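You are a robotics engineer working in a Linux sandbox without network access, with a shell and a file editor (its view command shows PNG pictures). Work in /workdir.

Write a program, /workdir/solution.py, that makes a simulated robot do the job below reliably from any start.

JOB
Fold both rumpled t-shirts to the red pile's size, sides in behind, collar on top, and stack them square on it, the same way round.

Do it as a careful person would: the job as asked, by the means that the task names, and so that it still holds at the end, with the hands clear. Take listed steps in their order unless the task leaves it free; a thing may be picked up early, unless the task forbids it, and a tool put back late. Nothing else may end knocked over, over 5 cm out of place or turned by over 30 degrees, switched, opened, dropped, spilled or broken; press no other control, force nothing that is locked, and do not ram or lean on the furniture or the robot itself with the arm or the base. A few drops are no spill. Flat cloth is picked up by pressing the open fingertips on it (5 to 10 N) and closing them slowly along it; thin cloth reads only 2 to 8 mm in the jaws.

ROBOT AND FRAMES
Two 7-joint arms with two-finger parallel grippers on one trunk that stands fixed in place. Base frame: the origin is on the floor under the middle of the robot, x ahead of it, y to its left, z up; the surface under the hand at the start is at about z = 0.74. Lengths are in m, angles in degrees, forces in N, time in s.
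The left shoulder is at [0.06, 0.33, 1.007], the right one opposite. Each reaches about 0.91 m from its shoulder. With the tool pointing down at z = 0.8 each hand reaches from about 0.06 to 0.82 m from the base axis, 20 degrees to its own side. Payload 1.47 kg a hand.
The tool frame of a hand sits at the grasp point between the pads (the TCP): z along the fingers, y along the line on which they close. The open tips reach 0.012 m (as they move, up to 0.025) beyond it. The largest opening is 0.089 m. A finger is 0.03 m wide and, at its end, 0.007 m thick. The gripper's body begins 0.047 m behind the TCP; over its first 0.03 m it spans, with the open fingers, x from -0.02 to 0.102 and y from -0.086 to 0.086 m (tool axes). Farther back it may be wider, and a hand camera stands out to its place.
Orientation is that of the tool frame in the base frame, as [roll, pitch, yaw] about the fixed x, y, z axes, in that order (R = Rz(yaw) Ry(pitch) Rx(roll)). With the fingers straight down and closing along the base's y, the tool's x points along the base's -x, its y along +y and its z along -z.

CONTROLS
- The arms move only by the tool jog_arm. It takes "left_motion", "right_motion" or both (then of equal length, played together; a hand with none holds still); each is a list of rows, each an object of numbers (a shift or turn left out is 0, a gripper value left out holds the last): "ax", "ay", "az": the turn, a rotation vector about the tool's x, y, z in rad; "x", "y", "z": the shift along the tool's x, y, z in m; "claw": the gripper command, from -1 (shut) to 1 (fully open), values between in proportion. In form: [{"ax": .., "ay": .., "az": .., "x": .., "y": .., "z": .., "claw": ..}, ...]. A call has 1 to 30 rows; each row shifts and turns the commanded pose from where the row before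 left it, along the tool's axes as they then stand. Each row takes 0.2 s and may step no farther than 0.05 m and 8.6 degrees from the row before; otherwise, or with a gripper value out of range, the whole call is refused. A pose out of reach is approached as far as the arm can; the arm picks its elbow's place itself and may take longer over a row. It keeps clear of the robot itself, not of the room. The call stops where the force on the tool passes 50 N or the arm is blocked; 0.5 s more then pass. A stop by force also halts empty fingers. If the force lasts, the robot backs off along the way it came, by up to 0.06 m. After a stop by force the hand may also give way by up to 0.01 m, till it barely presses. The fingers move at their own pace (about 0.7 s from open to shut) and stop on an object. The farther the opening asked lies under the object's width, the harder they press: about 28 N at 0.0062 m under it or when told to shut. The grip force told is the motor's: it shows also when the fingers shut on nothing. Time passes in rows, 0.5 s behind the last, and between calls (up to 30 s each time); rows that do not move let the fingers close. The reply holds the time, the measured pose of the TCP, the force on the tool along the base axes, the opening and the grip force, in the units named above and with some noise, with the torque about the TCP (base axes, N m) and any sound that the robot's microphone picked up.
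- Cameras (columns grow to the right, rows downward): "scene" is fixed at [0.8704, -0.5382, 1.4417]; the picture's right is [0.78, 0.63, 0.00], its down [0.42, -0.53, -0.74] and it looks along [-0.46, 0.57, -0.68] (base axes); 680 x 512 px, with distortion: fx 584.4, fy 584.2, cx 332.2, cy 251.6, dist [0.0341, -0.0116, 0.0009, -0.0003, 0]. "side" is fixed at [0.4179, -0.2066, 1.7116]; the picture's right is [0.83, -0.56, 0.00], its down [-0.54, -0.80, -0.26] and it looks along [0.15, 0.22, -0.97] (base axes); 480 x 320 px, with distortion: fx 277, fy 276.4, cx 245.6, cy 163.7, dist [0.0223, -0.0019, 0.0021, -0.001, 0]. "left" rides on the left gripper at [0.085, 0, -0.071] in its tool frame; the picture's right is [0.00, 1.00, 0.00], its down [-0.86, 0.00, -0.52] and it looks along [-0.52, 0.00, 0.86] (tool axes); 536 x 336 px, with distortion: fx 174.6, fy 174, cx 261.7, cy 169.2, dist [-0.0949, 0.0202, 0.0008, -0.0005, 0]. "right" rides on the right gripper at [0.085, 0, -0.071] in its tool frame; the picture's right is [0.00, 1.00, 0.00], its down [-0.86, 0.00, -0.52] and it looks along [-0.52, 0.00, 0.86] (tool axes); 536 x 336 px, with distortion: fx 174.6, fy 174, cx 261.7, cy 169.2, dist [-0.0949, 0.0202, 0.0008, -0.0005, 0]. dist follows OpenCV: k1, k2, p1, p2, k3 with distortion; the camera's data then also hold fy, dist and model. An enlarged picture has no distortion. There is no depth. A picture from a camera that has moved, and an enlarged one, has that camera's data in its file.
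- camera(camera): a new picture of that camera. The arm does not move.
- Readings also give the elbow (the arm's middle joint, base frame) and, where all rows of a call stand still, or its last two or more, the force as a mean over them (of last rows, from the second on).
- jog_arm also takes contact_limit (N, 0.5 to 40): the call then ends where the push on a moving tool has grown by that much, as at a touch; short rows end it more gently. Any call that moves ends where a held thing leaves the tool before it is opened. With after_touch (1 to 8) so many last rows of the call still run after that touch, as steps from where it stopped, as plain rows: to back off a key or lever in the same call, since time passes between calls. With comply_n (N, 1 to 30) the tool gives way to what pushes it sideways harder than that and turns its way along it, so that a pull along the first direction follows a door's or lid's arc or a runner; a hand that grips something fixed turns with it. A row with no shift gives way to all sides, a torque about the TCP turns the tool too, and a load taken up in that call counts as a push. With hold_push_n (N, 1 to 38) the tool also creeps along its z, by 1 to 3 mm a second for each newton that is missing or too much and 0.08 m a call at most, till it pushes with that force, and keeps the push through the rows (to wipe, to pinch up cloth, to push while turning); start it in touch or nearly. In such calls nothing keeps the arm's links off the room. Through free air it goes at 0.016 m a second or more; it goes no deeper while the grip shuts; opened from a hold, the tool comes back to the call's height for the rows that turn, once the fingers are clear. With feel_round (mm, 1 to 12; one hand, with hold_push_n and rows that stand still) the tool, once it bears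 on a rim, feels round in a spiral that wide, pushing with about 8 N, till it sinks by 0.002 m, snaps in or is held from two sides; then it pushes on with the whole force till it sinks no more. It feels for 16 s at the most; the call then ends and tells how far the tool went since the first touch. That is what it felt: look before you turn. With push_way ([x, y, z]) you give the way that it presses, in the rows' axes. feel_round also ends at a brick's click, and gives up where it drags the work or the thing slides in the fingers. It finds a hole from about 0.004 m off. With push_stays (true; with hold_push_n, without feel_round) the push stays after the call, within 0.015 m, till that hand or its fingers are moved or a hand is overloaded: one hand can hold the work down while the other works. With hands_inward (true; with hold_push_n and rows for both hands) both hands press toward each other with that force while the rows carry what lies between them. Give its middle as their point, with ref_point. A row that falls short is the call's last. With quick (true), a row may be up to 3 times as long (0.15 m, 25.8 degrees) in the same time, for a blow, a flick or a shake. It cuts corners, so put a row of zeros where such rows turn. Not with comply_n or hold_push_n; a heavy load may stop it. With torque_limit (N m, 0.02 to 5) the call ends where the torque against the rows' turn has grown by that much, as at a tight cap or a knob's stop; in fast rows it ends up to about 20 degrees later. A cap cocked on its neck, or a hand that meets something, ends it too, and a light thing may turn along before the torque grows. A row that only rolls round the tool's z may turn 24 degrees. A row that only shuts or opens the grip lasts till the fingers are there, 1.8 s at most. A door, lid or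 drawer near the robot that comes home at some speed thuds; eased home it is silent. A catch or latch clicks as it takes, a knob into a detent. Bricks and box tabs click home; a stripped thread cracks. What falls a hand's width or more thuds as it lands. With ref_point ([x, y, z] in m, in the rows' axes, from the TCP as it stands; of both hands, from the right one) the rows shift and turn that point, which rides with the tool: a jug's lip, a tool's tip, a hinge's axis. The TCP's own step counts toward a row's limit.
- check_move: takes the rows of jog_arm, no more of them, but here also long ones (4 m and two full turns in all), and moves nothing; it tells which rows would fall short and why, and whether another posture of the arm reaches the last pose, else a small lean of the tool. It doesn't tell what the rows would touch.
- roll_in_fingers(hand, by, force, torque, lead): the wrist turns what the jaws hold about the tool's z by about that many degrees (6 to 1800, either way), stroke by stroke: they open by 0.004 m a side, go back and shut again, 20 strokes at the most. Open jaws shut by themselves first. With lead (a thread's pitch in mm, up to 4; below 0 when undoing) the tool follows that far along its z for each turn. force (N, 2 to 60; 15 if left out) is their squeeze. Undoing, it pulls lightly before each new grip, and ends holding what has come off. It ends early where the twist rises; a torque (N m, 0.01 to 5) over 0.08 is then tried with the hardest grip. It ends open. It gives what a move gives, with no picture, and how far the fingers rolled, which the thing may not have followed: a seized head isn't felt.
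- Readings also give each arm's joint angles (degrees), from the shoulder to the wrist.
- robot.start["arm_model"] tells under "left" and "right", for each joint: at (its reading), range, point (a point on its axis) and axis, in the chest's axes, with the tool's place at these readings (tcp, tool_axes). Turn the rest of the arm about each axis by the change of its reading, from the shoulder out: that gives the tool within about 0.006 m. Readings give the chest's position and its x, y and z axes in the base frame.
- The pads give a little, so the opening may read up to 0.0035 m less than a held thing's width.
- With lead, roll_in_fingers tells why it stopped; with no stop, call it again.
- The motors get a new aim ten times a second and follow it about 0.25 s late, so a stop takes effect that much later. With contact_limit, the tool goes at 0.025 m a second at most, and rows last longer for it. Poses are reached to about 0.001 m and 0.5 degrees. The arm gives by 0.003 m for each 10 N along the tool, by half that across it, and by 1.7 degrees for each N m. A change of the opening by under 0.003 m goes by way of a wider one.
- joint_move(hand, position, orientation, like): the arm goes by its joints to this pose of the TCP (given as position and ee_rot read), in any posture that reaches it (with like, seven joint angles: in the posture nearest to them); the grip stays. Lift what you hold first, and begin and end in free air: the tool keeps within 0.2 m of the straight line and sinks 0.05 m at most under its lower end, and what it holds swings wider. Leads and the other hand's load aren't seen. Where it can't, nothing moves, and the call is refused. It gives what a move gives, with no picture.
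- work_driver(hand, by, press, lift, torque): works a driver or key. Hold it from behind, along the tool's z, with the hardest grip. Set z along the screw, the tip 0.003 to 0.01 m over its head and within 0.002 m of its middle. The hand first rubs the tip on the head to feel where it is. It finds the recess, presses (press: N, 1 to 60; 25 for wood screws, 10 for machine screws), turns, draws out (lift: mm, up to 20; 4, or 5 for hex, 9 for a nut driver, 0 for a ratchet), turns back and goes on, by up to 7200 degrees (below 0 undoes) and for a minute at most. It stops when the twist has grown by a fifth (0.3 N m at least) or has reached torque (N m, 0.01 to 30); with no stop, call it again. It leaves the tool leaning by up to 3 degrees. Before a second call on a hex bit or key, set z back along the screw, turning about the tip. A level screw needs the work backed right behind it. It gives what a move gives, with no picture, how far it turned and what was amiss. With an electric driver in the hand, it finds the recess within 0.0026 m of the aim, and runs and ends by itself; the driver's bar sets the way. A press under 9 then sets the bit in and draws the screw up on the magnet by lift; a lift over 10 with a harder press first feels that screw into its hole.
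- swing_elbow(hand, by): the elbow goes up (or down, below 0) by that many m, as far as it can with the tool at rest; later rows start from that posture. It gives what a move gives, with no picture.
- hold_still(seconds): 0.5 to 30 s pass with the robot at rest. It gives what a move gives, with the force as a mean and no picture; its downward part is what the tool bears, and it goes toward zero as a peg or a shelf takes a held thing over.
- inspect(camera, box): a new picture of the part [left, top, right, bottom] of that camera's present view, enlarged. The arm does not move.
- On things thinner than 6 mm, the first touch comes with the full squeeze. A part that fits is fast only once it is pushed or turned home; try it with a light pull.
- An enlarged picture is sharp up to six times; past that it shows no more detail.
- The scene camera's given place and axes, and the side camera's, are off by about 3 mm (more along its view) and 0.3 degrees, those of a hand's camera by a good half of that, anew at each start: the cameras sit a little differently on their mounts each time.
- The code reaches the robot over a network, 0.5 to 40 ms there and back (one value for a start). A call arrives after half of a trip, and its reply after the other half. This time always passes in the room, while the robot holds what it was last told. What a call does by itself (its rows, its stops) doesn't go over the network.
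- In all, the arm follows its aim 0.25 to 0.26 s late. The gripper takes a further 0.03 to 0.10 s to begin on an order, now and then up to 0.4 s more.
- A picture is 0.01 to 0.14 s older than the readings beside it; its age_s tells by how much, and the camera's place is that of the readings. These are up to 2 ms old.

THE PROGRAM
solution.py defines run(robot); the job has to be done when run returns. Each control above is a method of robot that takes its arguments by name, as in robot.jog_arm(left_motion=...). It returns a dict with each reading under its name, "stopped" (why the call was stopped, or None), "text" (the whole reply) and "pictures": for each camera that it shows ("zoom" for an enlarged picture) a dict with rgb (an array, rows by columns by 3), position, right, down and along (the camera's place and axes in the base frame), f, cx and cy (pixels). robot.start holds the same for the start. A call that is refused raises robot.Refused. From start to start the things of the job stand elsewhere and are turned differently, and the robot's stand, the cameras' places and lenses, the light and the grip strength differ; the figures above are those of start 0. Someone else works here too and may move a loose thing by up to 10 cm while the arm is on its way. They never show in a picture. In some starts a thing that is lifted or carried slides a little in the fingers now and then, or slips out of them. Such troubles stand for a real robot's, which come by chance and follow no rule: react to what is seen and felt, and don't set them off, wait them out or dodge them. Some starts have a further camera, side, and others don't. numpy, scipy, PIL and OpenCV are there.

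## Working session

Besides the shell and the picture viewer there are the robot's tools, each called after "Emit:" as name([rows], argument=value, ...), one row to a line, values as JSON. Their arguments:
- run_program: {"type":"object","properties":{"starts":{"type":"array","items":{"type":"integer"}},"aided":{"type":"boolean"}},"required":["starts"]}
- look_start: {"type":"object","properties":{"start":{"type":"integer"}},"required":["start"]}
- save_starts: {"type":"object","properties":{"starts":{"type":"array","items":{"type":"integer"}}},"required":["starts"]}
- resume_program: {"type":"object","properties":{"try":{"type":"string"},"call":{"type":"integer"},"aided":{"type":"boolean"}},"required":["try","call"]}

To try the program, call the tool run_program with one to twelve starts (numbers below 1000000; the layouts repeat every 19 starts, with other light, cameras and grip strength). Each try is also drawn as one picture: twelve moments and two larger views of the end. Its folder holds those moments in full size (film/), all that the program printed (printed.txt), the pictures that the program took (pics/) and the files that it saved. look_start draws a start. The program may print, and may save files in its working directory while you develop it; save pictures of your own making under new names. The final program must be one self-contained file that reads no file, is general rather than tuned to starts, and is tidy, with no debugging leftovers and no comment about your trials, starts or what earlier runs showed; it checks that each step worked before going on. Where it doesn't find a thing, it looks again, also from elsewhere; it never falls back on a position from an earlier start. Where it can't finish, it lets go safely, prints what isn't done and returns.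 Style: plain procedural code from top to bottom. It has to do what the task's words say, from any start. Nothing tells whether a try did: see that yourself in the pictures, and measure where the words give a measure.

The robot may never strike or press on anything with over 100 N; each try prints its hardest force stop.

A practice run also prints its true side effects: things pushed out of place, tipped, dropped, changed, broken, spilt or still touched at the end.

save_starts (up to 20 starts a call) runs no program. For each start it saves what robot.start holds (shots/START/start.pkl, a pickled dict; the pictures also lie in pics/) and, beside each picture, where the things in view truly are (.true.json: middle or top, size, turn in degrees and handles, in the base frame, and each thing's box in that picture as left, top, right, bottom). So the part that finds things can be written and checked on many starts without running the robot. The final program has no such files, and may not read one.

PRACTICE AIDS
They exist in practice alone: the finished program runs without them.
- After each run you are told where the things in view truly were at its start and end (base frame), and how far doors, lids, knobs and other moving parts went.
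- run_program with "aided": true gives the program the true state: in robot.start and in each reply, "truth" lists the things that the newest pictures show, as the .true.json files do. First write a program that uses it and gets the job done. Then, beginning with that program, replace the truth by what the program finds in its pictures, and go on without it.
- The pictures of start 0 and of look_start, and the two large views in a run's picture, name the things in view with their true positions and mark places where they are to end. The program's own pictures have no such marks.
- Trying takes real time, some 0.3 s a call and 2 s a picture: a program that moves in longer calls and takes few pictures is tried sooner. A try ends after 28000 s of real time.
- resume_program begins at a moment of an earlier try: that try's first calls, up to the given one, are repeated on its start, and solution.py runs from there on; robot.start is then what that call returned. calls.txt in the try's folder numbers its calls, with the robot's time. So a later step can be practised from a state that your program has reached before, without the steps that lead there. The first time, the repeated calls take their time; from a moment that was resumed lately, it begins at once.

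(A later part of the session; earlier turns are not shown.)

```bash
cd /workdir && cat src/main.py | sed -n 420,900p
```

```text
    for leg in (low, dict(low, opening=0.04), high, apart):
        try:
            move(robot, leg)
        except Setback:
            continue


def recover(robot, step, setback):
    print('%s: %s.' % (step, setback))
    let_go(robot)


# ---------------------------------------------------------------- looking

def take_picture(robot, hand):
    return command(robot, 'camera', camera=hand)['pictures'][hand]


def look(robot, centre):
    """A picture of a place from high above, by the hand on that side; the other hand is parked."""
    hand = 'left' if centre[1] > 0.12 else 'right'
    lean = np.clip(13.5 + heading([0.57, centre[0] - 0.56]), 0, 22)
    fly(robot, OTHER[hand], PARKED[OTHER[hand]])
    fly(robot, hand, [0.5, np.clip(centre[1], -0.58, 0.25), 0.455, 0, lean, 0])
    return hand, take_picture(robot, hand)


def find(robot, kinds, height, expected):
    """An enlarged top view of a thing and its outline; looks from elsewhere if it is not where it is expected."""
    for centre in (expected, (0.6, -0.2), (0.5, 0.25), (0.5, -0.5), (0.4, -0.2)):
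        hand, picture = look(robot, centre)
        ring = outline(top_view(picture, height), kinds, expected)
        if ring is not None and np.linalg.norm((middle(ring) - centre) * [1, 0.5]) > 0.05:
            hand, picture = look(robot, middle(ring))
            ring = outline(top_view(picture, height), kinds, middle(ring))
        if ring is None:
            continue
        u, v, _ = project(picture, np.c_[ring, np.full(len(ring), TABLE + height)])
        box = np.clip([u.min() - 22, v.min() - 22, u.max() + 22, v.max() + 22], 0, picture['rgb'].shape[1::-1] * 2)
        view = top_view(command(robot, 'inspect', camera=hand, box=box.astype(int).tolist())['pictures']['zoom'], height)
        ring = outline(view, kinds, middle(ring))
        if ring is not None:
            return dict(view, kinds=kinds), ring
    raise Setback('the %s thing is nowhere to be seen' % kinds[-1])


def drift(robot, hand, view, point):
    """How far the outline under a hovering hand has shifted since an earlier view of it."""
    now = top_view(take_picture(robot, hand), view['height'])
    patch, seen = (sample(image, point, unit(0), unit(90), (-0.07, 0.07), (-0.07, 0.07))
                   for image in (mask_of(now, view['kinds'], 5), now['seen']))
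    field = sample(mask_of(view, view['kinds'], 5), point, unit(0), unit(90), (-0.115, 0.115), (-0.115, 0.115))
    match = cv2.matchTemplate(field, patch, cv2.TM_CCOEFF_NORMED, mask=(seen > 0.99).astype('f4'))
    match = np.nan_to_num(match, posinf=0, neginf=0)
    shifts = 0.045 - RES * np.indices(match.shape).reshape(2, -1).T
    best = np.argmax(match.ravel() - np.linalg.norm(shifts, axis=1))
    print('   drift', hand, np.round(point, 3), np.round(shifts[best], 4), 'match %.2f' % match.flat[best])  #D
    if match.flat[best] < 0.7 or abs(shifts[best]).max() > 0.04:
        raise Setback('the thing has moved')
    return shifts[best]


def take_hold(robot, view, spots, opening):
    """Brings the hands over their spots, makes sure that the cloth is still there, and pinches it."""
    watcher = 'right' if 'right' in spots else 'left'
    for hand in sorted(spots, key=lambda hand: hand != watcher):
        fly(robot, hand, shifted(spots[hand], height=0.13 if hand == watcher else 0.1))
    shift = drift(robot, watcher, view, spots[watcher][:2])
    pinch(robot, {hand: shifted(spot, *shift) for hand, spot in spots.items()}, opening)


def work_area(robot, pile):
    """Where a shirt can be laid out between table edge, basket and pile: the x of its near side and the y of its hem."""
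    basket = find(robot, ('basket',), BASKET_RIM, SHIRTS['yellow'])[1]
    near = max(table['edge'] + 0.035, 0.41)
    left_limit = basket[abs(basket[:, 0] - near - 0.13) < 0.15, 1].min(initial=0.3)
    right_limit = pile['ring'][:, 1].max() + SHIRT_LENGTH
    hem = min(max(0.03, right_limit + 0.04), left_limit - np.clip(0.42 * (left_limit - right_limit), 0.015, 0.03))
    print('   area: edge %.3f hem %.3f between %.3f %.3f' % (table['edge'], hem, right_limit, left_limit))  #D
    return {'near': max(near, 0.41 + (hem - 0.03) / 2), 'hem': hem, 'spare': max(hem - right_limit - 0.012, 0),
            'size': pile['size'], 'basket': cv2.convexHull(basket.astype('f4'))}


# ---------------------------------------------------------------- folding

def hang_up(robot, view, hem, shoulder, floor, area):
    """Lifts the shirt by hem (left hand) and shoulder (right hand) and pulls it taut, collar to the right."""
    swing = wrap(-90 - heading(shoulder - hem))
    yaw = (heading(shoulder - hem) + 130) % 180 - 130 if abs(swing) < 45 else (heading(shoulder - hem) + 90) % 180 - 90
    points = {'left': hem, 'right': shoulder}
    spots = {hand: pinch_spot(hand, points[hand], floor, yaw) for hand in HANDS}
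    if abs(swing) < 45:
        take_hold(robot, view, spots, 0.045)
    else:
        # The nearer hand goes first and steps aside, since the other arm has to pass over it.
        first, second = sorted(HANDS, key=lambda hand: points[hand][0])
        x, y = points[first]
        waiting = {'left': [x + 0.25, y + 0.15, 0.32, 0, 0, 0],
                   'right': [np.interp(y, (-0.37, -0.27), (0.26, 0.38)), y - 0.27, 0.29, -20, 0, 0]}
        fly(robot, second, waiting[second])
        take_hold(robot, view, {first: spots[first]}, 0.045)
        aside = points[second] + 0.95 * turned(points[first] - points[second], 30 * np.sign(swing))
        move(robot, {first: shifted(spots[first], height=0.08)},
             {first: [*aside, 0.1, yaw + 30 * np.sign(swing), 0, 15 * np.sign(swing)]})
        take_hold(robot, view, {second: spots[second]}, 0.045)

    left, right = spot_of('left'), spot_of('right')
    centre, line, span = (left + right)[:2] / 2, heading(right - left), min(np.linalg.norm((right - left)[:3]), 0.33)
    goal = np.array([area['near'] + 0.29, area['hem'] - 0.018 - 0.165])
    yaw += swing
    legs = []
    for part, height in ((0.15, 0.18), (0.5, 0.34), (1, 0.4)):
        half = unit(line + part * wrap(-90 - line)) * (span + part * (0.33 - span)) / 2
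        legs.append({hand: [*centre + part * (goal - centre) + side * half, height,
                            *spot[3:] + part * ([yaw, 12, 0] - spot[3:])]
                     for hand, spot, side in (('left', left, -1), ('right', right, 1))})
    move(robot, *legs, step=0.048)
    move(robot, {'right': shifted(spot_of('right'), y=-0.075)}, step=0.004, contact_limit=1.2)
    print('   span %.3f' % np.linalg.norm((spot_of('left') - spot_of('right'))[:3]), readings['left_width'], readings['right_width'])  #D
    dev_shot(robot)  #D
    return yaw


def lay_out(robot, yaw, area):
    """Lays the hanging shirt down toward the robot, so that the held side ends as its near edge."""
    span = np.linalg.norm((spot_of('left') - spot_of('right'))[:3])
    loose = max(HELD_LENGTH - span, 0)      # cloth that sticks out beyond the hands, to be kept off the basket
    left_y = area['hem'] - 0.018 - loose - min(1.5 * loose, area['spare'])
    right_y = left_y - span + 0.004

    def both(left_x, right_x, height, lean=20, **more):
        return dict(left=[area['near'] + left_x, left_y, height, yaw, 25, 0],
                    right=[area['near'] + right_x, right_y + right_x / 80, height, yaw, lean, 0], **more)
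    move(robot, both(0.32, 0.37, 0.36, 25), both(0.3, 0.31, 0.28, 25), both(0.1, 0.1, 0.08), both(0.035, 0.035, 0.018),
         both(0.015, 0.015, 0.012), both(0.011, 0.011, 0.013, opening=0.025, rows=2), both(-0.015, -0.015, 0.04, 15),
         {'left': [0.45, left_y + 0.06, 0.2, yaw * 0.7, 0, 0], 'right': [0.48, right_y, 0.2, yaw * 0.7, 0, 0], 'opening': OPEN})


def spread_face_down(robot, name, area):
    """Hangs and lays the shirt until it lies flat and face down with its near side folded in.

    Hung by the fold line of its far side it turns over; hung by its near edge it only falls flat anew.
    """
    expected, laid, far_side = SHIRTS[name], False, True
    for _ in range(10):
        try:
            view, ring = find(robot, (name,), 0.006, expected)
            expected = middle(ring)
            if laid and np.ptp(ring[:, 1]) > 0.9 * SHIRT_LENGTH:
                parts = laid_parts(view, ring)
                if parts['neat'] and not parts['face_up']:
                    return view, parts
                far_side = parts['far_side_flat'] or not far_side
                hem, shoulder = laid_holds(parts, far_side)
            else:
                hem, shoulder = rumpled_holds(view, ring)
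            in_basket = cv2.pointPolygonTest(area['basket'], expected.tolist(), False) > 0
            print('  hang', name, np.round(hem, 3), np.round(shoulder, 3), in_basket)  #D
            yaw = hang_up(robot, view, hem, shoulder, BASKET_FLOOR * in_basket, area)
            lay_out(robot, yaw, area)
            expected, laid = (area['near'] + 0.15, area['hem'] - SHIRT_LENGTH / 2), True
        except Setback as setback:
            recover(robot, 'Spreading the %s shirt' % name, setback)
    raise Setback('it would not lie flat')


def fold_far_side(robot, view, parts, width):
    """Folds the far side in by cuff and hem corner, narrower at the collar, where the shirt spreads when it is carried."""
    hem_end = np.array([parts['near'] + width - 0.007, parts['hem_corner'][1]])
    slant = np.clip(heading(hem_end - parts['far_tip'] - [0.021, 0]) - 90, -3.5, 0)
    turn, fold = parts['turn'] + slant, turned(hem_end, -slant)[0]
    points = {'left': turned(parts['hem_corner'] + [-0.003, -0.018], -slant), 'right': turned(parts['cuff'] + [-0.007, 0.01], -slant)}
    take_hold(robot, view, {hand: pinch_spot(hand, turned(points[hand], turn), 0, turn - 90) for hand in HANDS}, 0.03)
    radius = {hand: points[hand][0] - fold - 0.013 for hand in HANDS}

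    def both(out, up, lean, back=0.0, lift=0.005, **more):
        return dict({hand: [*turned([fold + out * radius[hand] - back, points[hand][1]], turn),
                            up * radius[hand] + lift + (0.008 if hand == 'right' else 0), turn - 90, lean, 0]
                     for hand in HANDS}, **more)
    move(robot, both(0.6, 0.68, 0), both(-0.3, 0.77, 25), both(-1, 0, 25, lift=0.014),
         both(-1, 0, 25, 0.004, 0.015, opening=0.025, rows=2), both(-1, 0, 20, 0.03, 0.045), both(-1, 0, 0, 0, 0.18, opening=OPEN))


def fold_in_half(robot, view, ring, depth):
    """Rolls the collar end over onto the hem by its two corners, low, so that the sides stay folded."""
    turn, flat = squared(ring)
    near, far = x_range(flat, flat[:, 1].min() + 0.06)
    starts = {hand: np.array([x, flat[abs(flat[:, 0] - x) < 0.035, 1].min() + depth])
              for hand, x in (('left', near + 0.018), ('right', far - 0.015))}
    hem = flat[:, 1].max() - depth
    sideways = np.mean(x_range(flat, hem - 0.025)) - (near + far) / 2
    ends = {hand: np.array([starts[hand][0] + sideways, hem]) for hand in HANDS}
    # The right hand is tilted so that its finger beside the cloth reaches the table.
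    take_hold(robot, view, {'left': pinch_spot('left', turned(starts['left'], turn), 0, turn - 45, 32),
                            'right': pinch_spot('right', turned(starts['right'], turn), 0, turn) + [0, 0, 0, 0, 0, 2]}, 0.04)

    def both(part, height, left_yaw, left_lean, on=0.0, **more):
        left, right = (turned(starts[hand] + part * (ends[hand] - starts[hand]) + [0.013, on], turn) for hand in HANDS)
        right = within_reach('right', np.array([*right, height, turn, 0, -16 * min(1, 1.5 * part)]))
        return dict(left=[*left, height, turn + left_yaw, left_lean + right[4], -25 + 5 * part], right=right, **more)
    move(robot, both(0.1, 0.063, -35, 24), both(0.3, 0.09, -5, 26), both(0.55, 0.09, 32, 24), both(0.7, 0.09, 40, 18),
         both(0.9, 0.054, 40, 13), both(1, 0.022, 40, 12), both(1, 0.023, 40, 12, 0.004, opening=0.025, rows=2),
         both(1, 0.07, 40, 12, 0.03),
         {'left': [near + 0.03, hem + 0.19, 0.2, 30, 0, -10], 'right': [far + 0.02, hem - 0.08, 0.2, 0, 0, 0], 'opening': OPEN})


def measure(robot, name, expected, height):
    """A view of a shirt that is being folded, its outline, and its length and width."""
    view, ring = find(robot, (name,), height, expected)
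    flat = squared(ring)[1]
    print('   size', name, np.round(np.ptp(flat, axis=0), 3), 'fill %.2f' % (cv2.contourArea(flat.astype('f4')) / np.prod(np.ptp(flat, axis=0))))  #D
    return view, ring, np.ptp(flat, axis=0)[::-1]


def fold_shirt(robot, name, area):
    """Folds a shirt where it lies and returns its outline."""
    view, parts = spread_face_down(robot, name, area)
    dev_stop(robot, name, 'spread', parts)  #D
    centre = (area['near'] + 0.1, area['hem'] - SHIRT_LENGTH / 2)
    for _ in range(4):
        try:
            fold_far_side(robot, view, parts, area['size'][1])
        except Setback as setback:
            recover(robot, 'Folding the side of the %s shirt' % name, setback)
        view, ring, size = measure(robot, name, centre, 0.008)
        if size[1] < area['size'][1] + 0.04:
            break
        parts = laid_parts(view, ring)
    else:
        raise Setback('its second side would not fold in')
    for depth in (0.021, 0.028, 0.034):
        try:
            fold_in_half(robot, view, ring, depth)
        except Setback as setback:
            recover(robot, 'Folding the %s shirt in half' % name, setback)
        view, ring, size = measure(robot, name, (centre[0], centre[1] + 0.1), 0.012)
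        if size[0] < area['size'][0] + 0.06:
            return ring
    raise Setback('it would not fold in half')


# ---------------------------------------------------------------- stacking

def first_sight_of_pile(robot):
    view, ring = find(robot, ('red',), PILE_HEIGHT, (0.5, -0.55))
    turn = (cv2.minAreaRect(ring.astype('f4'))[2] + 45) % 90 - 45
    flat = turned(ring, -turn)
    return {'kinds': ('red',), 'height': PILE_HEIGHT, 'view': view, 'ring': ring, 'turn': turn,
            'size': np.ptp(flat, axis=0), 'middle': turned((flat.min(0) + flat.max(0)) / 2, turn)}


def follow_pile(robot, pile, expected):
    """Brings the pile's place and turn up to date by its outline, with whatever lies on it."""
    view, ring = find(robot, pile['kinds'], pile['height'], expected)
    turn = turn_between(pile['ring'], ring)
    pile.update(view=view, ring=ring, turn=pile['turn'] + turn,
                middle=middle(ring) + turned(pile['middle'] - middle(pile['ring']), turn))
    print('   pile', np.round(pile['middle'], 3), '%.1f' % pile['turn'], 'expected', np.round(expected, 3))  #D


def push_pile(robot, pile, goal, goal_turn):
    """One push with the open fingertips, low on the side of the pile that faces away from the goal."""
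    side = round(wrap(heading(goal - pile['middle']) - pile['turn']) / 90)
    normal = unit(pile['turn'] + 90 * side)
    way = unit(heading(normal) + np.clip(wrap(heading(goal - pile['middle']) - heading(normal)), -32, 32))
    behind = way * (pile['size'][1 if side % 2 else 0] / 2 + 0.012) / (way @ normal)
    touch, end = pile['middle'] - behind, pile['middle'] + way * ((goal - pile['middle']) @ normal) / (way @ normal) - behind
    yaw = 90 * (side % 2)
    lean = normal * (8 if side in (0, 1) else 12)

    def spot(point, height, turn):
        return [*point, height, yaw + turn, *lean]
    start = touch - 0.04 * normal
    fly(robot, 'right', spot(start, 0.22, pile['turn']))
    if abs(drift(robot, 'right', pile['view'], touch) @ normal) > 0.03:
        raise Setback('the pile has moved')
    move(robot, {'right': spot(start, pile['height'] + 0.02, pile['turn']), 'opening': OPEN})
    touched = move(robot, {'right': spot(start, PUSH_HEIGHT, pile['turn'])}, contact_limit=4)
    if touched and spot_of('right')[2] > PUSH_HEIGHT + 0.005:
        raise Setback('something is in the way beside the pile')
    pile.setdefault('home', (pile['middle'], pile['turn']))
    move(robot, {'right': spot(touch, PUSH_HEIGHT, pile['turn'])}, {'right': spot(end, PUSH_HEIGHT, goal_turn)}, step=0.02)
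    move(robot, {'right': spot(end - 0.035 * normal, 0, goal_turn)}, {'right': spot(end - 0.035 * normal, 0.16, goal_turn)})


def slide_pile(robot, pile, goal, goal_turn, tolerance=0.02):
    for _ in range(5):
        if np.linalg.norm(pile['middle'] - goal) < tolerance:
            return
        try:
            push_pile(robot, pile, goal, goal_turn)
            expected = goal
        except Setback as setback:
            recover(robot, 'Sliding the pile', setback)
            expected = pile['middle']
        follow_pile(robot, pile, expected)
    if np.linalg.norm(pile['middle'] - goal) > 0.035:
        raise Setback('the pile would not slide into place')


def return_pile(robot, pile):
    """Slides the pile back to where it stood; the long push comes last and goes straight, which keeps it from turning."""
    place, turn = pile['home']
    slide_pile(robot, pile, np.array([place[0], pile['middle'][1]]), turn, 0.014)
    slide_pile(robot, pile, place, turn, 0.016)


def pick_up_folded(robot, name, expected):
    """Pinches the folded shirt at both ends of its fold; tells its turn and its length beyond the hands."""
    for _ in range(3):
        view, ring = find(robot, (name,), 0.012, expected)
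        turn, flat = squared(ring)
        near, far = x_range(flat, flat[:, 1].min() + 0.04)
        left = np.array([near + 0.018, y_range(flat, near + 0.022)[0] + 0.01])
        right = np.array([far - 0.015, y_range(flat, far - 0.022)[0] + 0.01])
        try:
            take_hold(robot, view, {'left': pinch_spot('left', turned(left, turn), 0.002, turn, 24),
                                    'right': pinch_spot('right', turned(right, turn), 0.003, turn)}, 0.05)
            return turn, flat[:, 1].max() - (left[1] + right[1]) / 2
        except Setback as setback:
            recover(robot, 'Picking up the %s shirt' % name, setback)
    raise Setback('it could not be picked up')


def lay_on_pile(robot, turn, length, pile):
    """Lifts the folded shirt by its fold, turns it and lays it on the pile, collar away from the robot."""
    left, right = (spot_of(hand)[:2] for hand in HANDS)
    held, half = (left + right) / 2, np.linalg.norm(right - left) / 2

    def both(point, height, yaw, left_lean, right_lean, **more):
        return dict(left=[*point - half * unit(yaw), height, yaw, *left_lean],
                    right=[*point + half * unit(yaw), height, yaw, *right_lean], **more)
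    away, yaw, top = unit(pile['turn']), pile['turn'] - 90, pile['height']
    fold = pile['middle'] - away * (length - 0.01) / 2
    move(robot, both(held + [0, 0.03], 0.1, turn, (20, -20), (0, 0)),
         both(held + [0.02, 0.1], 0.2, -25, (12, -25), (0, 5)),
         both(held + [0.04, 0.1], top + length + 0.02, -60, (5, -22), (5, 5)),
         both(fold + away * (length + 0.005), top + length + 0.015, yaw, (10, -20), (15, 5)))
    dev_shot(robot)  #D
    move(robot, both(fold + away * length * 0.97, top + length - 0.035, yaw, (20, -20), (20, 5)),
         both(fold + away * length * 0.4, top + length * 0.48, yaw, (22, -20), (22, 5)),
         both(fold + away * 0.008, top + 0.015, yaw, (22, -20), (20, 5)),
         both(fold + away * 0.004, top + 0.016, yaw, (22, -20), (20, 5), opening=0.035, rows=2),
         both(fold - away * 0.025, top + 0.055, yaw, (22, -20), (15, 5)),
         {'left': [0.42, fold[1] + 0.3, 0.25, -60, 0, 0], 'right': [0.48, fold[1] - 0.09, 0.25, -60, 0, 0], 'opening': OPEN})


def overhang(pile, name):
    """How far the top shirt's farthest edge lies off the matching edge of the pile."""
    ring = outline(pile['view'], (name,), pile['middle'])
    if ring is None:
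        return np.inf
    flat = turned(ring - pile['middle'], -pile['turn'])
    print('   stacked', name, np.round(flat.min(0), 3), np.round(flat.max(0), 3), 'middle', np.round(middle(flat), 3))  #D
    return abs(np.r_[-flat.min(0), flat.max(0)] - np.tile(pile['size'], 2) / 2).max()


def stack_shirt(robot, name, ring, pile):
    """Fetches the pile to the folded shirt and lays the shirt on it."""
    follow_pile(robot, pile, pile['middle'])
    slide_pile(robot, pile, np.array([max(0.49, table['edge'] + 0.12), ring[:, 1].min() - 0.165]), 0)
    lay_on_pile(robot, *pick_up_folded(robot, name, middle(ring)), pile)
    pile.update(kinds=pile['kinds'] + (name,), height=pile['height'] + LAYER)
    pile['view'], pile['ring'] = find(robot, pile['kinds'], pile['height'], pile['middle'])
    if overhang(pile, name) > 0.035:
        print('Not done: the %s shirt does not lie square on the pile.' % name)


def run(robot):
    readings.update(robot.start)
    to_do, pile = list(SHIRTS), {}
    try:
        fly(robot, 'right', PARKED['right'])
        table['edge'] = table_edge(look(robot, SHIRTS['cream'])[1])
        pile = first_sight_of_pile(robot)
        for name in SHIRTS:
            if 'home' in pile:
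                slide_pile(robot, pile, np.array([pile['middle'][0], pile['home'][0][1]]), pile['home'][1])
            ring = fold_shirt(robot, name, work_area(robot, pile))
            stack_shirt(robot, name, ring, pile)
            to_do.remove(name)
    except (Setback, robot.Refused) as setback:
        let_go(robot)
        print('Not done: folding and stacking the %s shirt (%s).' % (' and the '.join(to_do), setback))
    try:
        if 'home' in pile:
            return_pile(robot, pile)
        fly(robot, 'right', PARKED['right'])
    except (Setback, robot.Refused) as setback:
        let_go(robot)
        print('Not done: putting the pile back in its place (%s).' % setback)
```

```bash
cd /workdir && cat src/dev.py; cat dev/build.sh; cat tmp/ed.py; cat tmp/mock.py; ls; ls tmp dev
```

```text
import time
T0 = time.time()
def dev_log(name, arguments, r):
    n = max([len(v) for k, v in arguments.items() if k.endswith('_motion')], default=0)
    s = '%s %s t=%.1f real=%.0f' % (name, n or arguments.get('hand', arguments.get('camera')), r.get('t', -1), time.time() - T0)
    if name in ('jog_arm', 'joint_move'):
        for h in HANDS:
            s += '\n    %s %s F=%s w=%.4f q=%s' % (h[0], np.round(spot_of(h), 3).tolist(), r[h + '_contact_force'], r[h + '_width'], np.round(r[h + '_joint angles']).astype(int).tolist())
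        for l in r['text'].split('\n'):
            if l and not l.startswith(('t:', 'left_', 'right_', 'chest')) and 'joints allow' not in l and 'stops so far' not in l:
                s += '\n    ! ' + l
                if 'contact_limit' not in arguments: print('   !', l[:200])
    with open('log.txt', 'a') as f:
        print(s, file=f)

def dev_shot(robot):
    robot.camera(camera='scene')

def dev_stop(robot, name, stage, parts):
    pass

import builtins
def print(*a, file=None):
    if file is not None:
        return builtins.print(*a, file=file)
    with open('notes.txt', 'a') as f:
        builtins.print(*a, file=f)
    if VERBOSE or not str(a[0]).startswith(' '):
        builtins.print(*a)
VERBOSE = False
#!/bin/bash
# dev/build.sh [final]  ; extra dev code on stdin when called with "-"
cd /workdir
if [ "$1" = final ]; then grep -v '#D$' src/main.py > solution.py
else cat src/main.py src/dev.py > solution.py; [ "$1" = - ] && cat >> solution.py; fi
python3 -c "import solution"; date
import re
P='/workdir/src/main.py'
s = open(P).read()
def rep(a, b):
    global s
    assert s.count(a) == 1, (s.count(a), a)
    s = s.replace(a, b)
def func(name, text):
    global s
    m = re.search(r'^def %s\(.*?(?=\n\n\n|\Z)' % name, s, re.S | re.M)
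    assert m, name
    s = s[:m.start()] + text.strip('\n') + s[m.end():]
    if not s.endswith('\n'): s += '\n'
def save(): open(P,'w').write(s)
import sys,glob,os,time; sys.path.insert(0,'/workdir/tmp'); sys.path.insert(0,'/workdir')
os.makedirs('/workdir/tmp/mock',exist_ok=True); os.chdir('/workdir/tmp/mock')
from geo import load
import solution as S, numpy as np, cv2
from scipy.spatial.transform import Rotation as Rot
def cut(f,kinds,h,near):
    v=S.top_view(load(f),h); ring=S.outline(v,kinds,near); m=np.zeros(S.GX.shape,'u1')
    cv2.fillPoly(m,[np.round((ring-[S.GX[0,0],S.GY[0,0]])/S.RES)[:,::-1].astype('i4')],1)
    return dict(rgb=v['rgb'],m=m,h=h,d=np.zeros(2),ring=ring)
Z=lambda r,k:sorted(glob.glob(r+'/pics/*zoom.png'))[k]
FL=os.environ.get('FLAT','/workdir/runs/014_start213')
def seg(p,q,a,b):
    t=np.linspace(0,1,9)[:,None]; return np.linalg.norm((p+t*(q-p))[:,None]-(a+t*(b-a))[None],axis=2).min()
from scipy.spatial import cKDTree
def box(x,y,z):
    g=[np.linspace(a,b,max(2,int(abs(b-a)/0.008)+2)) for a,b in (x,y,z)]; return np.stack(np.meshgrid(*g),-1).reshape(-1,3)
FIX=np.vstack([box((-w,w),(-.05,.05),(z,z)) for z,w in zip(np.linspace(-.05,-.15,12),np.linspace(.025,.037,12))]+[box((-.056,-.033),(-.017,.017),(-.12,-.083)),box((.073,.108),(-.0125,.0125),(-.1,-.068)),np.linspace([.08,0,-.095],[.035,0,-.125],8)]+[[[.04*np.cos(a),.04*np.sin(a),z] for a in np.arange(0,6.28,.3) for z in np.arange(-.28,-.15,.01)]])
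def shape(w):
    e=0.045+0.041*w/0.089; tip=0.025-0.013*(w/0.089)**2
    return np.vstack([FIX]+[box((-.015,.015),(s*w/2,s*(w/2+.01)),(-.03,tip)) for s in (-1,1)]+[np.linspace([x,s*(w/2+.02),-.03],[x,s*e,-.07],6) for s in (-1,1) for x in (-.012,.012)])
class Robot:
    class Refused(Exception): pass
    def __init__(s,r):
        s.P={h:[np.array([0.43,y,1.03]),S.tool_pose([0,0,0,180,0,0])[1]] for h,y in (('left',.19),('right',-.13))}
        s.w={'left':.089,'right':.089}; s.t=0; s.edge=S.table_edge(load(r+'/pics/004_right.png'))
        s.L={'basket':cut(r+'/pics/005_left.png',('basket','yellow'),0.05,(0.5,0.3)),'red':cut(Z(r,2),('red',),0.042,(0.5,-0.55)),'cream':cut(Z(r,0),('cream',),0.006,(0.5,-0.2)),'yellow':cut(Z(r,1),('yellow',),0.006,(0.5,0.3))}
        s.L['basket']['rgb']=np.zeros_like(s.L['basket']['rgb'])+[50,70,120]
        s.start=s.reply(); s.close=9; s.maxlean=0; s.tag=''; s.rep={}
    def reply(s,**k):
        d=dict(t=s.t,stopped=None,text='',**k)
        for h,(p,R) in s.P.items():
            d.update({h+'_position':p.tolist(),h+'_ee_rot':Rot.from_matrix(R).as_euler('xyz',degrees=True).tolist(),h+'_width':max(s.w[h],0.004),h+'_contact_force':[0,0,9],h+'_joint angles':[0]*7})
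        return d
    def check(s):
        caps={}; pts={}
        for h,(p,R) in s.P.items():
            d=p-S.SHOULDER[h]-0.247*R[:,2]; al=d@R[:,2]; sl=0.648-np.hypot(al,np.linalg.norm(d-al*R[:,2])-0.075)
            if sl<0.002: print('  REACH',s.tag,h,p.round(3),round(sl,3))
            z=R[:,2];x=R[:,0];y=R[:,1]
            caps[h]=[(p-0.17*z,p-0.27*z,0.045)]; pts[h]=p+shape(s.w[h])@R.T
            rr=np.linalg.norm((p-0.247*z-S.SHOULDER[h])[:2]); ol=np.degrees(np.arcsin(z[:2]@S.unit(S.heading(p-S.SHOULDER[h]))))
            if pts[h][len(FIX)-1::-1,2].min()<0.76: print('  LOW',s.tag,h,pts[h][:len(FIX),2].min())
            W=p-0.247*z; sh=S.SHOULDER[h]; o=W-sh; o=o-(o@z)*z; W2=W-0.075*o/np.linalg.norm(o); D=W2-sh; n=np.linalg.norm(D); u=D/n; v=np.array([0,0,1.])-u[2]*u; v/=np.linalg.norm(v)
            a=(0.09-0.1225+n*n)/(2*n); E=sh+a*u+np.sqrt(max(0.09-a*a,0))*v; caps[h]+=[(sh,E,0.055),(E,W2,0.05)]
            lean=np.degrees(np.arccos(min(1,-z[2]))); r=s.rep.setdefault(s.tag,[9,0,99]); r[1]=max(r[1],lean); r[2]=min(r[2],np.degrees(np.arccos((W2-E)@z/np.linalg.norm(W2-E))))
        c,i,j=min((seg(a,b,c,d)-r1-r2,i,j) for i,(a,b,r1) in enumerate(caps['left']) for j,(c,d,r2) in enumerate(caps['right']))
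        d,k=cKDTree(pts['left']).query(pts['right'],distance_upper_bound=0.1)
        if d.min()<c: c=d.min(); j=shape(s.w['right'])[d.argmin()].round(2); i=shape(s.w['left'])[k[d.argmin()]].round(2)
        r[0]=min(r[0],c)
        if c<0.015: print('  CLOSE',s.tag,round(c,3),i,j,s.P['left'][0].round(2),s.P['right'][0].round(2))
    def jog_arm(s,left_motion=None,right_motion=None,contact_limit=None):
        M={h:m for h,m in (('left',left_motion),('right',right_motion)) if m}
        n=len(list(M.values())[0]); assert 1<=n<=30 and all(len(m)==n for m in M.values())
        stop=None
        for i in range(n):
            for h,m in M.items():
                r=m[i]; d=np.array([r['x'],r['y'],r['z']]); w=np.array([r['ax'],r['ay'],r['az']]); assert np.linalg.norm(d)<=0.05 and np.linalg.norm(w)<=0.15
                s.P[h]=[s.P[h][0]+s.P[h][1]@d,s.P[h][1]@Rot.from_rotvec(w).as_matrix()]
                if 'claw' in r: assert -1<=r['claw']<=1; s.w[h]=(r['claw']+1)/2*0.089
            s.check(); s.t+=0.2
            if contact_limit and contact_limit<2 and np.linalg.norm(s.P['left'][0]-s.P['right'][0])>0.375: stop='touch'; break
        s.t+=0.5; r=s.reply(); r['stopped']=stop; return r
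    def joint_move(s,hand,position,orientation,like):
        s.P[hand]=[np.array(position),Rot.from_euler('xyz',orientation,degrees=True).as_matrix()]; s.check(); s.t+=2
        if abs(like[6])>165: print('  J7',s.tag,hand,like[6])
        return s.reply()
    def render(s,h,f,cx,cy):
        p,R=s.P[h]; c=dict(position=p+R@[0.085,0,-0.071],right=R@[0,1.,0],down=R@[-0.857,0,-0.515],along=R@[-0.515,0,0.857],f=f,cx=cx,cy=cy)
        u,v=np.meshgrid(np.arange(536),np.arange(336)); D=((u-cx)/f)[...,None]*c['right']+((v-cy)/f)[...,None]*c['down']+c['along']
        def hit(z): return (c['position']+D*((0.74+z-c['position'][2])/np.minimum(D[...,2],-1e-3))[...,None])[...,:2]
        im=np.where((hit(0)[...,0]>s.edge)[...,None],np.array([105,105,100.]),25.)
        for l in s.L.values():
            g=((hit(l['h'])-l['d']-[S.GX[0,0],S.GY[0,0]])/S.RES).astype('f4')
            m=cv2.remap(l['m'],g[...,1],g[...,0],cv2.INTER_NEAREST)>0; im[m]=cv2.remap(l['rgb'].astype('f4'),g[...,1],g[...,0],cv2.INTER_LINEAR)[m]
        c['rgb']=im.astype('u1'); return c
    def camera(s,camera):
        return s.reply(pictures={camera:s.render(camera,174.,262.,169.)} if camera in s.P else {})
    def inspect(s,camera,box):
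        k=min(536/(box[2]-box[0]),336/(box[3]-box[1])); mx,my=(box[0]+box[2])/2,(box[1]+box[3])/2
        return s.reply(pictures={'zoom':s.render(camera,174*k,268+(262-mx)*k,168+(169-my)*k)})
def hook(name,after=None):
    f=O[name]
    def g(*a,**k):
        R.tag=name; r=f(*a,**k)
        if after: after(*a,**k)
        R.tag='-'; return r
    setattr(S,name,g)
O={n:getattr(S,n) for n in ['hang_up','lay_out','fold_far_side','fold_in_half','push_pile','lay_on_pile','work_area','laid_parts','pick_up_folded']}
C={}
def put(k,h,d=None,near=(0.5,-0.15)):
    n='yellow' if 'on' in C else 'cream'; l=cut(Z(FL,k),('cream',),h,near)
    if n=='yellow': l['rgb']=l['rgb']*[1,0.78,0.3]
    l['d']=np.array([C['area']['near']-0.41,C['area']['hem']]) if d is None else d-S.middle(l['ring']); R.L[n]=l; return n
def wa(*a): R.tag='area'; C['area']=O['work_area'](*a); return C['area']
def lp(*a): p=O['laid_parts'](*a); p['neat']=True; return p
def pushed(robot,pile,goal,turn):
    for n in ['red']+C.get('on',[]): R.L[n]['d']=R.L[n]['d']+goal-pile['middle']
def laid(robot,turn,length,pile):
    n=put(3,0.05,pile['middle'],(0.5,-0.36)); C['on']=C.get('on',[])+[n]
S.work_area=wa; S.laid_parts=lp
hook('hang_up'); hook('pick_up_folded'); hook('lay_out',lambda *a:put(0,0.006)); hook('fold_far_side',lambda *a:put(1,0.008)); hook('fold_in_half',lambda *a:put(2,0.012)); hook('push_pile',pushed); hook('lay_on_pile',laid)
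for st in sys.argv[1:]:
    C.clear(); S.table['edge']=0.4; R=Robot(glob.glob('/workdir/runs/01[12]_start'+st)[0]); print('=====',st); t=time.time(); S.run(R)
    print('sim',round(R.t),'cpu',round(time.time()-t),' '.join('%s(%.3f %d %d)'%(k[:8],a,b,c) for k,(a,b,c) in R.rep.items() if k not in ('','area')))
dev
pics
runs
shots
solution.py
src
start0
tmp
dev:
build.sh
e_carry.py
e_geo.py
e_half.py
e_push.py
e_push2.py
e_rehang.py
e_wait.py
lib.py
mk.sh

tmp:
a.png
all_left.png
all_right.png
all_scene.png
all_side.png
b.png
ba.py
ed.py
edit1.py
edit2.py
elb.py
ends.py
fin.py
fit.py
geo.py
grid.py
hover.pkl
kin.py
last.py
lays.pkl
m1.txt
m2.txt
mock
mock.py
mont.py
pick.py
pin.py
seq.py
show.py
t1.py
t10.py
t11.py
t12.py
t2.py
t3.py
t4.py
t5.py
t6.py
t7.py
t8.py
t9.py
tops.py
```

```bash
cd /workdir && cat tmp/pin.py; cat tmp/pick.py; cat tmp/ba.py; cat tmp/t10.py; python3 tmp/pin.py '031*'; ls runs | tail -30
```

```text
import sys,glob,re,os
for pat in sys.argv[1:]:
  for r in sorted(glob.glob('/workdir/runs/'+pat)):
    L=open(r+'/log.txt').read().split('\n'); N=open(r+('/notes.txt' if os.path.exists(r+'/notes.txt') else '/printed.txt')).read().split('\n')
    ev=[];prev={'l':1,'r':1}
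    for l in L:
        m=re.match(r'    ([lr]) (\[.*?\]) F=.* w=(\S+)',l)
        if m:
            h=m.group(1); w=float(m.group(3)); p=eval(m.group(2))
            if prev[h]>0.02 and w<0.02: ev.append((h,p,w))
            prev[h]=w
    spans=[l.split()[1:] for l in N if l.startswith('   span')]; sl=[l[19:40] for l in N if 'far side' in l]
    l=[e for e in ev if e[0]=='l'][0]; rr=[e for e in ev if e[0]=='r'][0]
    print(r.split('start')[-1].rjust(7),'L%2d'%(int(r.split('start')[-1])%19),'left',[round(x,3) if i<3 else round(x) for i,x in enumerate(l[1])],l[2],'right',[round(x) for x in rr[1][3:]],spans[0],sl[:1])
import sys,glob; sys.path.insert(0,'/workdir/tmp')
from geo import *
# pick.py "box" res cols z run:pic run:pic ...
box=eval(sys.argv[1]); res=float(sys.argv[2]); cols=int(sys.argv[3]); z=float(sys.argv[4])
ims=[];lab=[]
for a in sys.argv[5:]:
    r,ps=a.split(':')
    for p in ps.split(','):
        f=glob.glob('/workdir/runs/%s/pics/%03d_*.png'%(r,int(p)))[0]
        ims.append(top(load(f),*box,z,res)); lab.append(r.split('start')[-1]+':'+p)
mont(ims,cols,'/workdir/tmp/a.png',1,lab)
import sys,glob; sys.path.insert(0,'/workdir/tmp'); sys.path.insert(0,'/workdir')
from geo import *
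import solution as S
# ba.py name RUN... : strip, folded on table, on pile
name=sys.argv[1]; A=[];B=[];C=[]
for r in sys.argv[2:]:
    r=glob.glob('/workdir/runs/'+r)[0]; got={}
    for f in sorted(glob.glob(r+'/pics/*zoom.png')):
        p=load(f); v=S.top_view(p,0.012); ring=S.outline(v,(name,),(0.5,-0.2))
        if ring is None: continue
        sz=np.ptp(ring,axis=0); c=S.middle(ring)
        if sz[0]<0.22 and sz[1]>0.4: got['strip']=(p,c)
        elif sz.max()<0.29 and 'strip' in got and c[1]>-0.2 and sz[0]<0.215: got['table']=(p,c)
        elif 'table' in got and sz.max()<0.31 and 'pile' not in got:
            z=0.062 if name=='cream' else 0.082
            got['pile']=(p,S.middle(S.outline(S.top_view(p,z),(name,),(0.5,-0.3))),z)
    def T(p,c,z): return top(p,c[0]-.14,c[0]+.14,c[1]-.14,c[1]+.14,0.74+z,0.0009,0.05)
    if 'strip' in got: p,c=got['strip']; A.append(T(p,c-[0,0.11],0.008))
    if 'table' in got: B.append(np.ascontiguousarray(np.rot90(T(*got['table'],0.016),-1)))
    if 'pile' in got: C.append(T(*got['pile']))
mont(A+B+C,len(B),'/workdir/tmp/a.png',1,['']*99)
import sys,glob; sys.path.insert(0,'/workdir/tmp'); sys.path.insert(0,'/workdir')
from geo import *
import solution as S, builtins
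buf=[]; S.print=lambda *a,**k: buf.append(' '.join(map(str,a)))
for pat in sys.argv[1:]:
  for r in sorted(glob.glob('/workdir/runs/'+pat)):
    for f in sorted(glob.glob(r+'/pics/*zoom.png')):
        v=S.top_view(load(f),0.006)
        for n in ('cream','yellow'):
            ring=S.outline(v,(n,),(0.55,-0.2))
            if ring is None: continue
            sz=np.ptp(ring,axis=0)
            if sz[1]>0.41 and 0.26<sz[0]<0.42 and ring[:,0].min()>0.38 and S.middle(ring)[1]<0 and int(f[-12:-9])>25:
                buf.clear()
                try: p=S.laid_parts(v,ring)
                except S.Setback as e: print(f,e); continue
                print(r[-9:].split('start')[-1],f[-12:-9],n[0],buf[0][19:],'L %.3f W %.3f'%(np.ptp(p['flat'][:,1]),float(buf[1].split('width')[1].split()[0])),'up' if p['face_up'] else 'dn',p['neat'])
 100034 L18 left [0.338, -0.354, 0.003, -13, 9, -3] 0.0045 right [-3, 0, 0] ['0.382', '0.0045', '0.0031'] [' -0.004 0.012 cuff 0.']
  10023 L10 left [0.281, -0.372, 0.003, -26, 7, -4] 0.0103 right [-1, 0, 0] ['0.378', '0.004', '0.0039'] [' -0.004 0.009 cuff 0.']
   1010 L 3 left [0.384, -0.354, 0.003, -19, 14, -5] 0.0031 right [11, 0, 0] ['0.377', '0.0031', '0.0036'] [' -0.003 0.011 cuff 0.']
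 200026 L13 left [0.39, -0.39, 0.003, -38, 16, -13] 0.003 right [2, 0, 0] ['0.379', '0.0027', '0.0035'] [' -0.003 0.030 cuff 0.']
 300024 L14 left [0.366, -0.276, 0.002, -3, 0, 0] 0.0039 right [-3, 0, 0] ['0.381', '0.0039', '0.0039'] [' -0.002 0.006 cuff 0.']
 400007 L 0 left [0.464, -0.334, 0.003, -19, 17, -7] 0.005 right [-4, 0, 0] ['0.381', '0.0033', '0.0036'] [' -0.003 0.009 cuff 0.']
 500013 L 9 left [0.267, -0.246, 0.002, -6, 0, 0] 0.0041 right [-7, 1, 0] ['0.383', '0.0037', '0.0039'] [' -0.002 0.005 cuff 0.']
   5024 L 8 left [0.28, -0.263, 0.002, -20, 0, 0] 0.0042 right [-20, 0, 0] ['0.381', '0.0037', '0.004'] [' -0.002 0.007 cuff 0.']
 600016 L15 left [0.332, -0.332, 0.002, -9, 2, 0] 0.0042 right [-9, 0, 0] ['0.383', '0.0034', '0.0035'] [' -0.003 0.008 cuff 0.']
 700023 L 6 left [0.272, -0.347, 0.003, -12, 0, 0] 0.0058 right [-12, 0, 0] ['0.376', '0.0032', '0.0039'] [' -0.004 0.010 cuff 0.']
 800015 L 1 left [0.335, -0.28, 0.002, 3, 0, 0] 0.0043 right [3, 0, 0] ['0.380', '0.004', '0.0035'] [' -0.003 0.007 cuff 0.']
 900013 L 2 left [0.254, -0.263, 0.002, -7, 0, 0] 0.0048 right [-8, 0, 0] ['0.380', '0.0044', '0.004'] [' -0.003 0.008 cuff 0.']
024_start4
025_start36
026_start247
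026_start248
026_start249
026_start251
026_start253
026_start256
026_start257
026_start258
026_start259
026_start260
026_start264
026_start265
027_start249
028_start260
029_start260
030_start249
031_start100034
031_start10023
031_start1010
031_start200026
031_start300024
031_start400007
031_start500013
031_start5024
031_start600016
031_start700023
031_start800015
031_start900013
```

```bash
cd /workdir && cat runs/031_start800015/notes.txt | cut -c1-260; cat runs/031_start200026/notes.txt | cut -c1-260 | head -40
```

```text
   area: edge 0.246 hem 0.063 between 0.023 0.205
  hang cream [ 0.332 -0.278] [ 0.622 -0.262] False
   drift left [ 0.332 -0.278] [ 0.0015 -0.0015] match 1.00
   pressed [(0.0009, 7.1)]
   widths [0.0043]
   drift right [ 0.622 -0.262] [-0.006 -0.021] match 0.95
   pressed [(0.0007, 6.4)]
   widths [0.0035]
   span 0.380 0.004 0.0035
   far side: slants -0.003 0.007 cuff 0.104 True
   laid: turn -0.5 length 0.450 width 0.266 near 0.434 hem 0.044 tips [[0.072, 0.0], [0.182, 0.004]] cuff [0.371 0.133] print 0.0347 0.0093 neat False
  hang cream [0.633 0.021] [ 0.643 -0.37 ] False
   drift right [ 0.643 -0.37 ] [ 0.    -0.003] match 0.99
   pressed [(0.001, 5.2), (0.0008, 5.7)]
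   widths [0.0035, 0.0042]
   span 0.401 0.0035 0.0042
   far side: slants 0.003 -0.002 cuff 0.077 True
   laid: turn -0.7 length 0.453 width 0.246 near 0.432 hem 0.073 tips [[0.028, 0.005], [0.137, 0.0]] cuff [0.324 0.115] print 0.0002 0.0000 neat True
   drift right [ 0.746 -0.264] [ 0.0015 -0.003 ] match 0.98
   pressed [(0.0019, 6.8), (0.0023, 5.4)]
   widths [0.0024, 0.0021]
   size cream [0.181 0.446] fill 0.91
   drift right [ 0.582 -0.362] [ 0.    -0.003] match 0.99
   pressed [(0.0051, 4.1), (0.0023, 4.6)]
   widths [0.0032, 0.0036]
   size cream [0.188 0.22 ] fill 0.88
   pile [ 0.469 -0.524] 1.8 expected [ 0.469 -0.525]
   drift right [ 0.459 -0.627] [-0.0015 -0.003 ] match 1.00
   pile [ 0.479 -0.303] 4.8 expected [ 0.49  -0.309]
   drift right [ 0.605 -0.134] [0. 0.] match 0.99
   pressed [(0.0054, 4.5), (0.0062, 4.1)]
   widths [0.0072, 0.0059]
   stacked cream [-0.109 -0.094] [0.114 0.106] middle [0.005 0.009]
   drift right [ 0.479 -0.2  ] [0.006 0.012] match 0.93
   pile [ 0.478 -0.524] 1.8 expected [ 0.479 -0.524]
   area: edge 0.246 hem 0.078 between 0.038 0.205
  hang yellow [0.619 0.297] [0.303 0.291] True
   drift right [0.303 0.291] [0. 0.] match 0.99
   pressed [(0.0062, 4.0)]
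   widths [0.0044]
   drift left [0.619 0.297] [-0.0015 -0.003 ] match 0.95
   pressed [(0.0061, 4.4)]
   widths [0.0041]
   span 0.404 0.0041 0.0044
   far side: slants 0.004 -0.002 cuff 0.070 True
   laid: turn 0.5 length 0.460 width 0.249 near 0.439 hem 0.077 tips [[0.003, 0.019], [0.112, 0.0]] cuff [0.32  0.088] print 0.0000 0.0000 neat False
  hang yellow [0.634 0.043] [ 0.586 -0.346] False
   drift right [ 0.586 -0.346] [ 0.     -0.0045] match 1.00
   pressed [(0.0009, 6.0), (0.0007, 5.7)]
   widths [0.0046, 0.0045]
   span 0.404 0.004 0.0045
   far side: slants 0.000 -0.001 cuff 0.064 True
   laid: turn -0.3 length 0.443 width 0.258 near 0.431 hem 0.079 tips [[0.026, 0.002], [0.133, 0.0]] cuff [0.322 0.109] print 0.0006 0.0000 neat True
   drift right [ 0.745 -0.249] [ 0.0015 -0.003 ] match 0.99
   pressed [(0.0022, 5.2), (0.0023, 4.3)]
   widths [0.0009, 0.0024]
   size yellow [0.187 0.443] fill 0.88
   drift right [ 0.58  -0.345] [ 0.     -0.0015] match 0.99
   pressed [(0.005, 5.7), (0.0026, 4.6)]
   widths [0.0037, 0.0039]
   size yellow [0.192 0.208] fill 0.92
   pile [ 0.477 -0.524] 1.8 expected [ 0.478 -0.524]
   drift right [ 0.472 -0.627] [ 0.     -0.0015] match 1.00
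   pile [ 0.485 -0.286] 3.8 expected [ 0.49 -0.29]
   drift right [ 0.612 -0.111] [0.003 0.   ] match 0.99
   pressed [(0.0043, 4.4), (0.0062, 4.9)]
   widths [0.0062, 0.0069]
   stacked yellow [-0.1   -0.094] [0.118 0.11 ] middle [0.009 0.01 ]
   drift right [ 0.604 -0.286] [0.021 0.012] match 0.93
   pile [ 0.466 -0.285] 2.8 expected [ 0.469 -0.286]
   drift right [ 0.464 -0.182] [0.    0.012] match 0.94
   pile [ 0.47  -0.522] 0.8 expected [ 0.469 -0.524]
   area: edge 0.294 hem 0.003 between -0.076 0.033
  hang cream [ 0.388 -0.387] [ 0.679 -0.377] False
   drift left [ 0.388 -0.387] [ 0.003  -0.0015] match 1.00
   pressed [(0.0023, 4.8)]
   widths [0.003]
   drift right [ 0.679 -0.377] [-0.006 -0.018] match 0.95
   pressed [(0.0009, 5.7)]
   widths [0.0035]
   span 0.379 0.0027 0.0035
   far side: slants -0.003 0.030 cuff 0.117 False
   laid: turn -1.0 length 0.448 width 0.245 near 0.410 hem -0.023 tips [[0.079, 0.0], [0.183, 0.017]] cuff [0.363 0.155] print 0.0319 0.0108 neat False
  hang cream [ 0.421 -0.056] [ 0.414 -0.445] False
   drift right [ 0.414 -0.445] [0.0075 0.003 ] match 0.97
   pressed [(-0.0, 4.8), (0.0019, 4.5)]
   widths [0.003, 0.0038]
   span 0.403 0.003 0.0038
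   far side: slants 0.003 0.027 cuff 0.115 False
   laid: turn -0.0 length 0.438 width 0.242 near 0.396 hem -0.012 tips [[0.076, 0.0], [0.181, 0.018]] cuff [0.357 0.16 ] print 0.0353 0.0121 neat False
  hang cream [ 0.542 -0.026] [ 0.607 -0.391] False
   drift right [ 0.607 -0.391] [-0.0045  0.    ] match 0.99
   pressed [(-0.0001, 7.2), (0.0009, 6.0)]
   widths [0.0023, 0.0039]
   span 0.399 0.0023 0.0039
   far side: slants 0.033 -0.018 cuff 0.005 False
   laid: turn -1.8 length 0.445 width 0.267 near 0.416 hem 0.012 tips [[0.031, 0.002], [0.127, 0.0]] cuff [0.272 0.152] print 0.0026 0.0000 neat False
  hang cream [ 0.427 -0.015] [ 0.415 -0.416] False
   drift right [ 0.415 -0.416] [0.0045 0.    ] match 0.98
   pressed [(-0.0004, 5.8), (0.0017, 4.3)]
   widths [0.004, 0.0045]
   span 0.407 0.004 0.0045
   far side: slants 0.033 -0.020 cuff 0.006 False
   laid: turn -0.3 length 0.447 width 0.268 near 0.402 hem -0.003 tips [[0.031, 0.007], [0.12, 0.0]] cuff [0.274 0.147] print 0.0000 0.0000 neat False
  hang cream [ 0.636 -0.082] [ 0.551 -0.414] False
   drift right [ 0.551 -0.414] [0.0015 0.003 ] match 0.98
   pressed [(0.0012, 4.8), (0.0006, 4.9)]
   widths [0.0035, 0.0032]
   span 0.396 0.0035 0.0032
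   far side: slants 0.013 -0.010 cuff 0.012 False
   laid: turn -0.7 length 0.440 width 0.225 near 0.416 hem -0.009 tips [[0.031, 0.0], [0.119, 0.012]] cuff [0.237 0.102] print 0.0058 0.0000 neat False
  hang cream [ 0.428 -0.029] [ 0.423 -0.422] False
```

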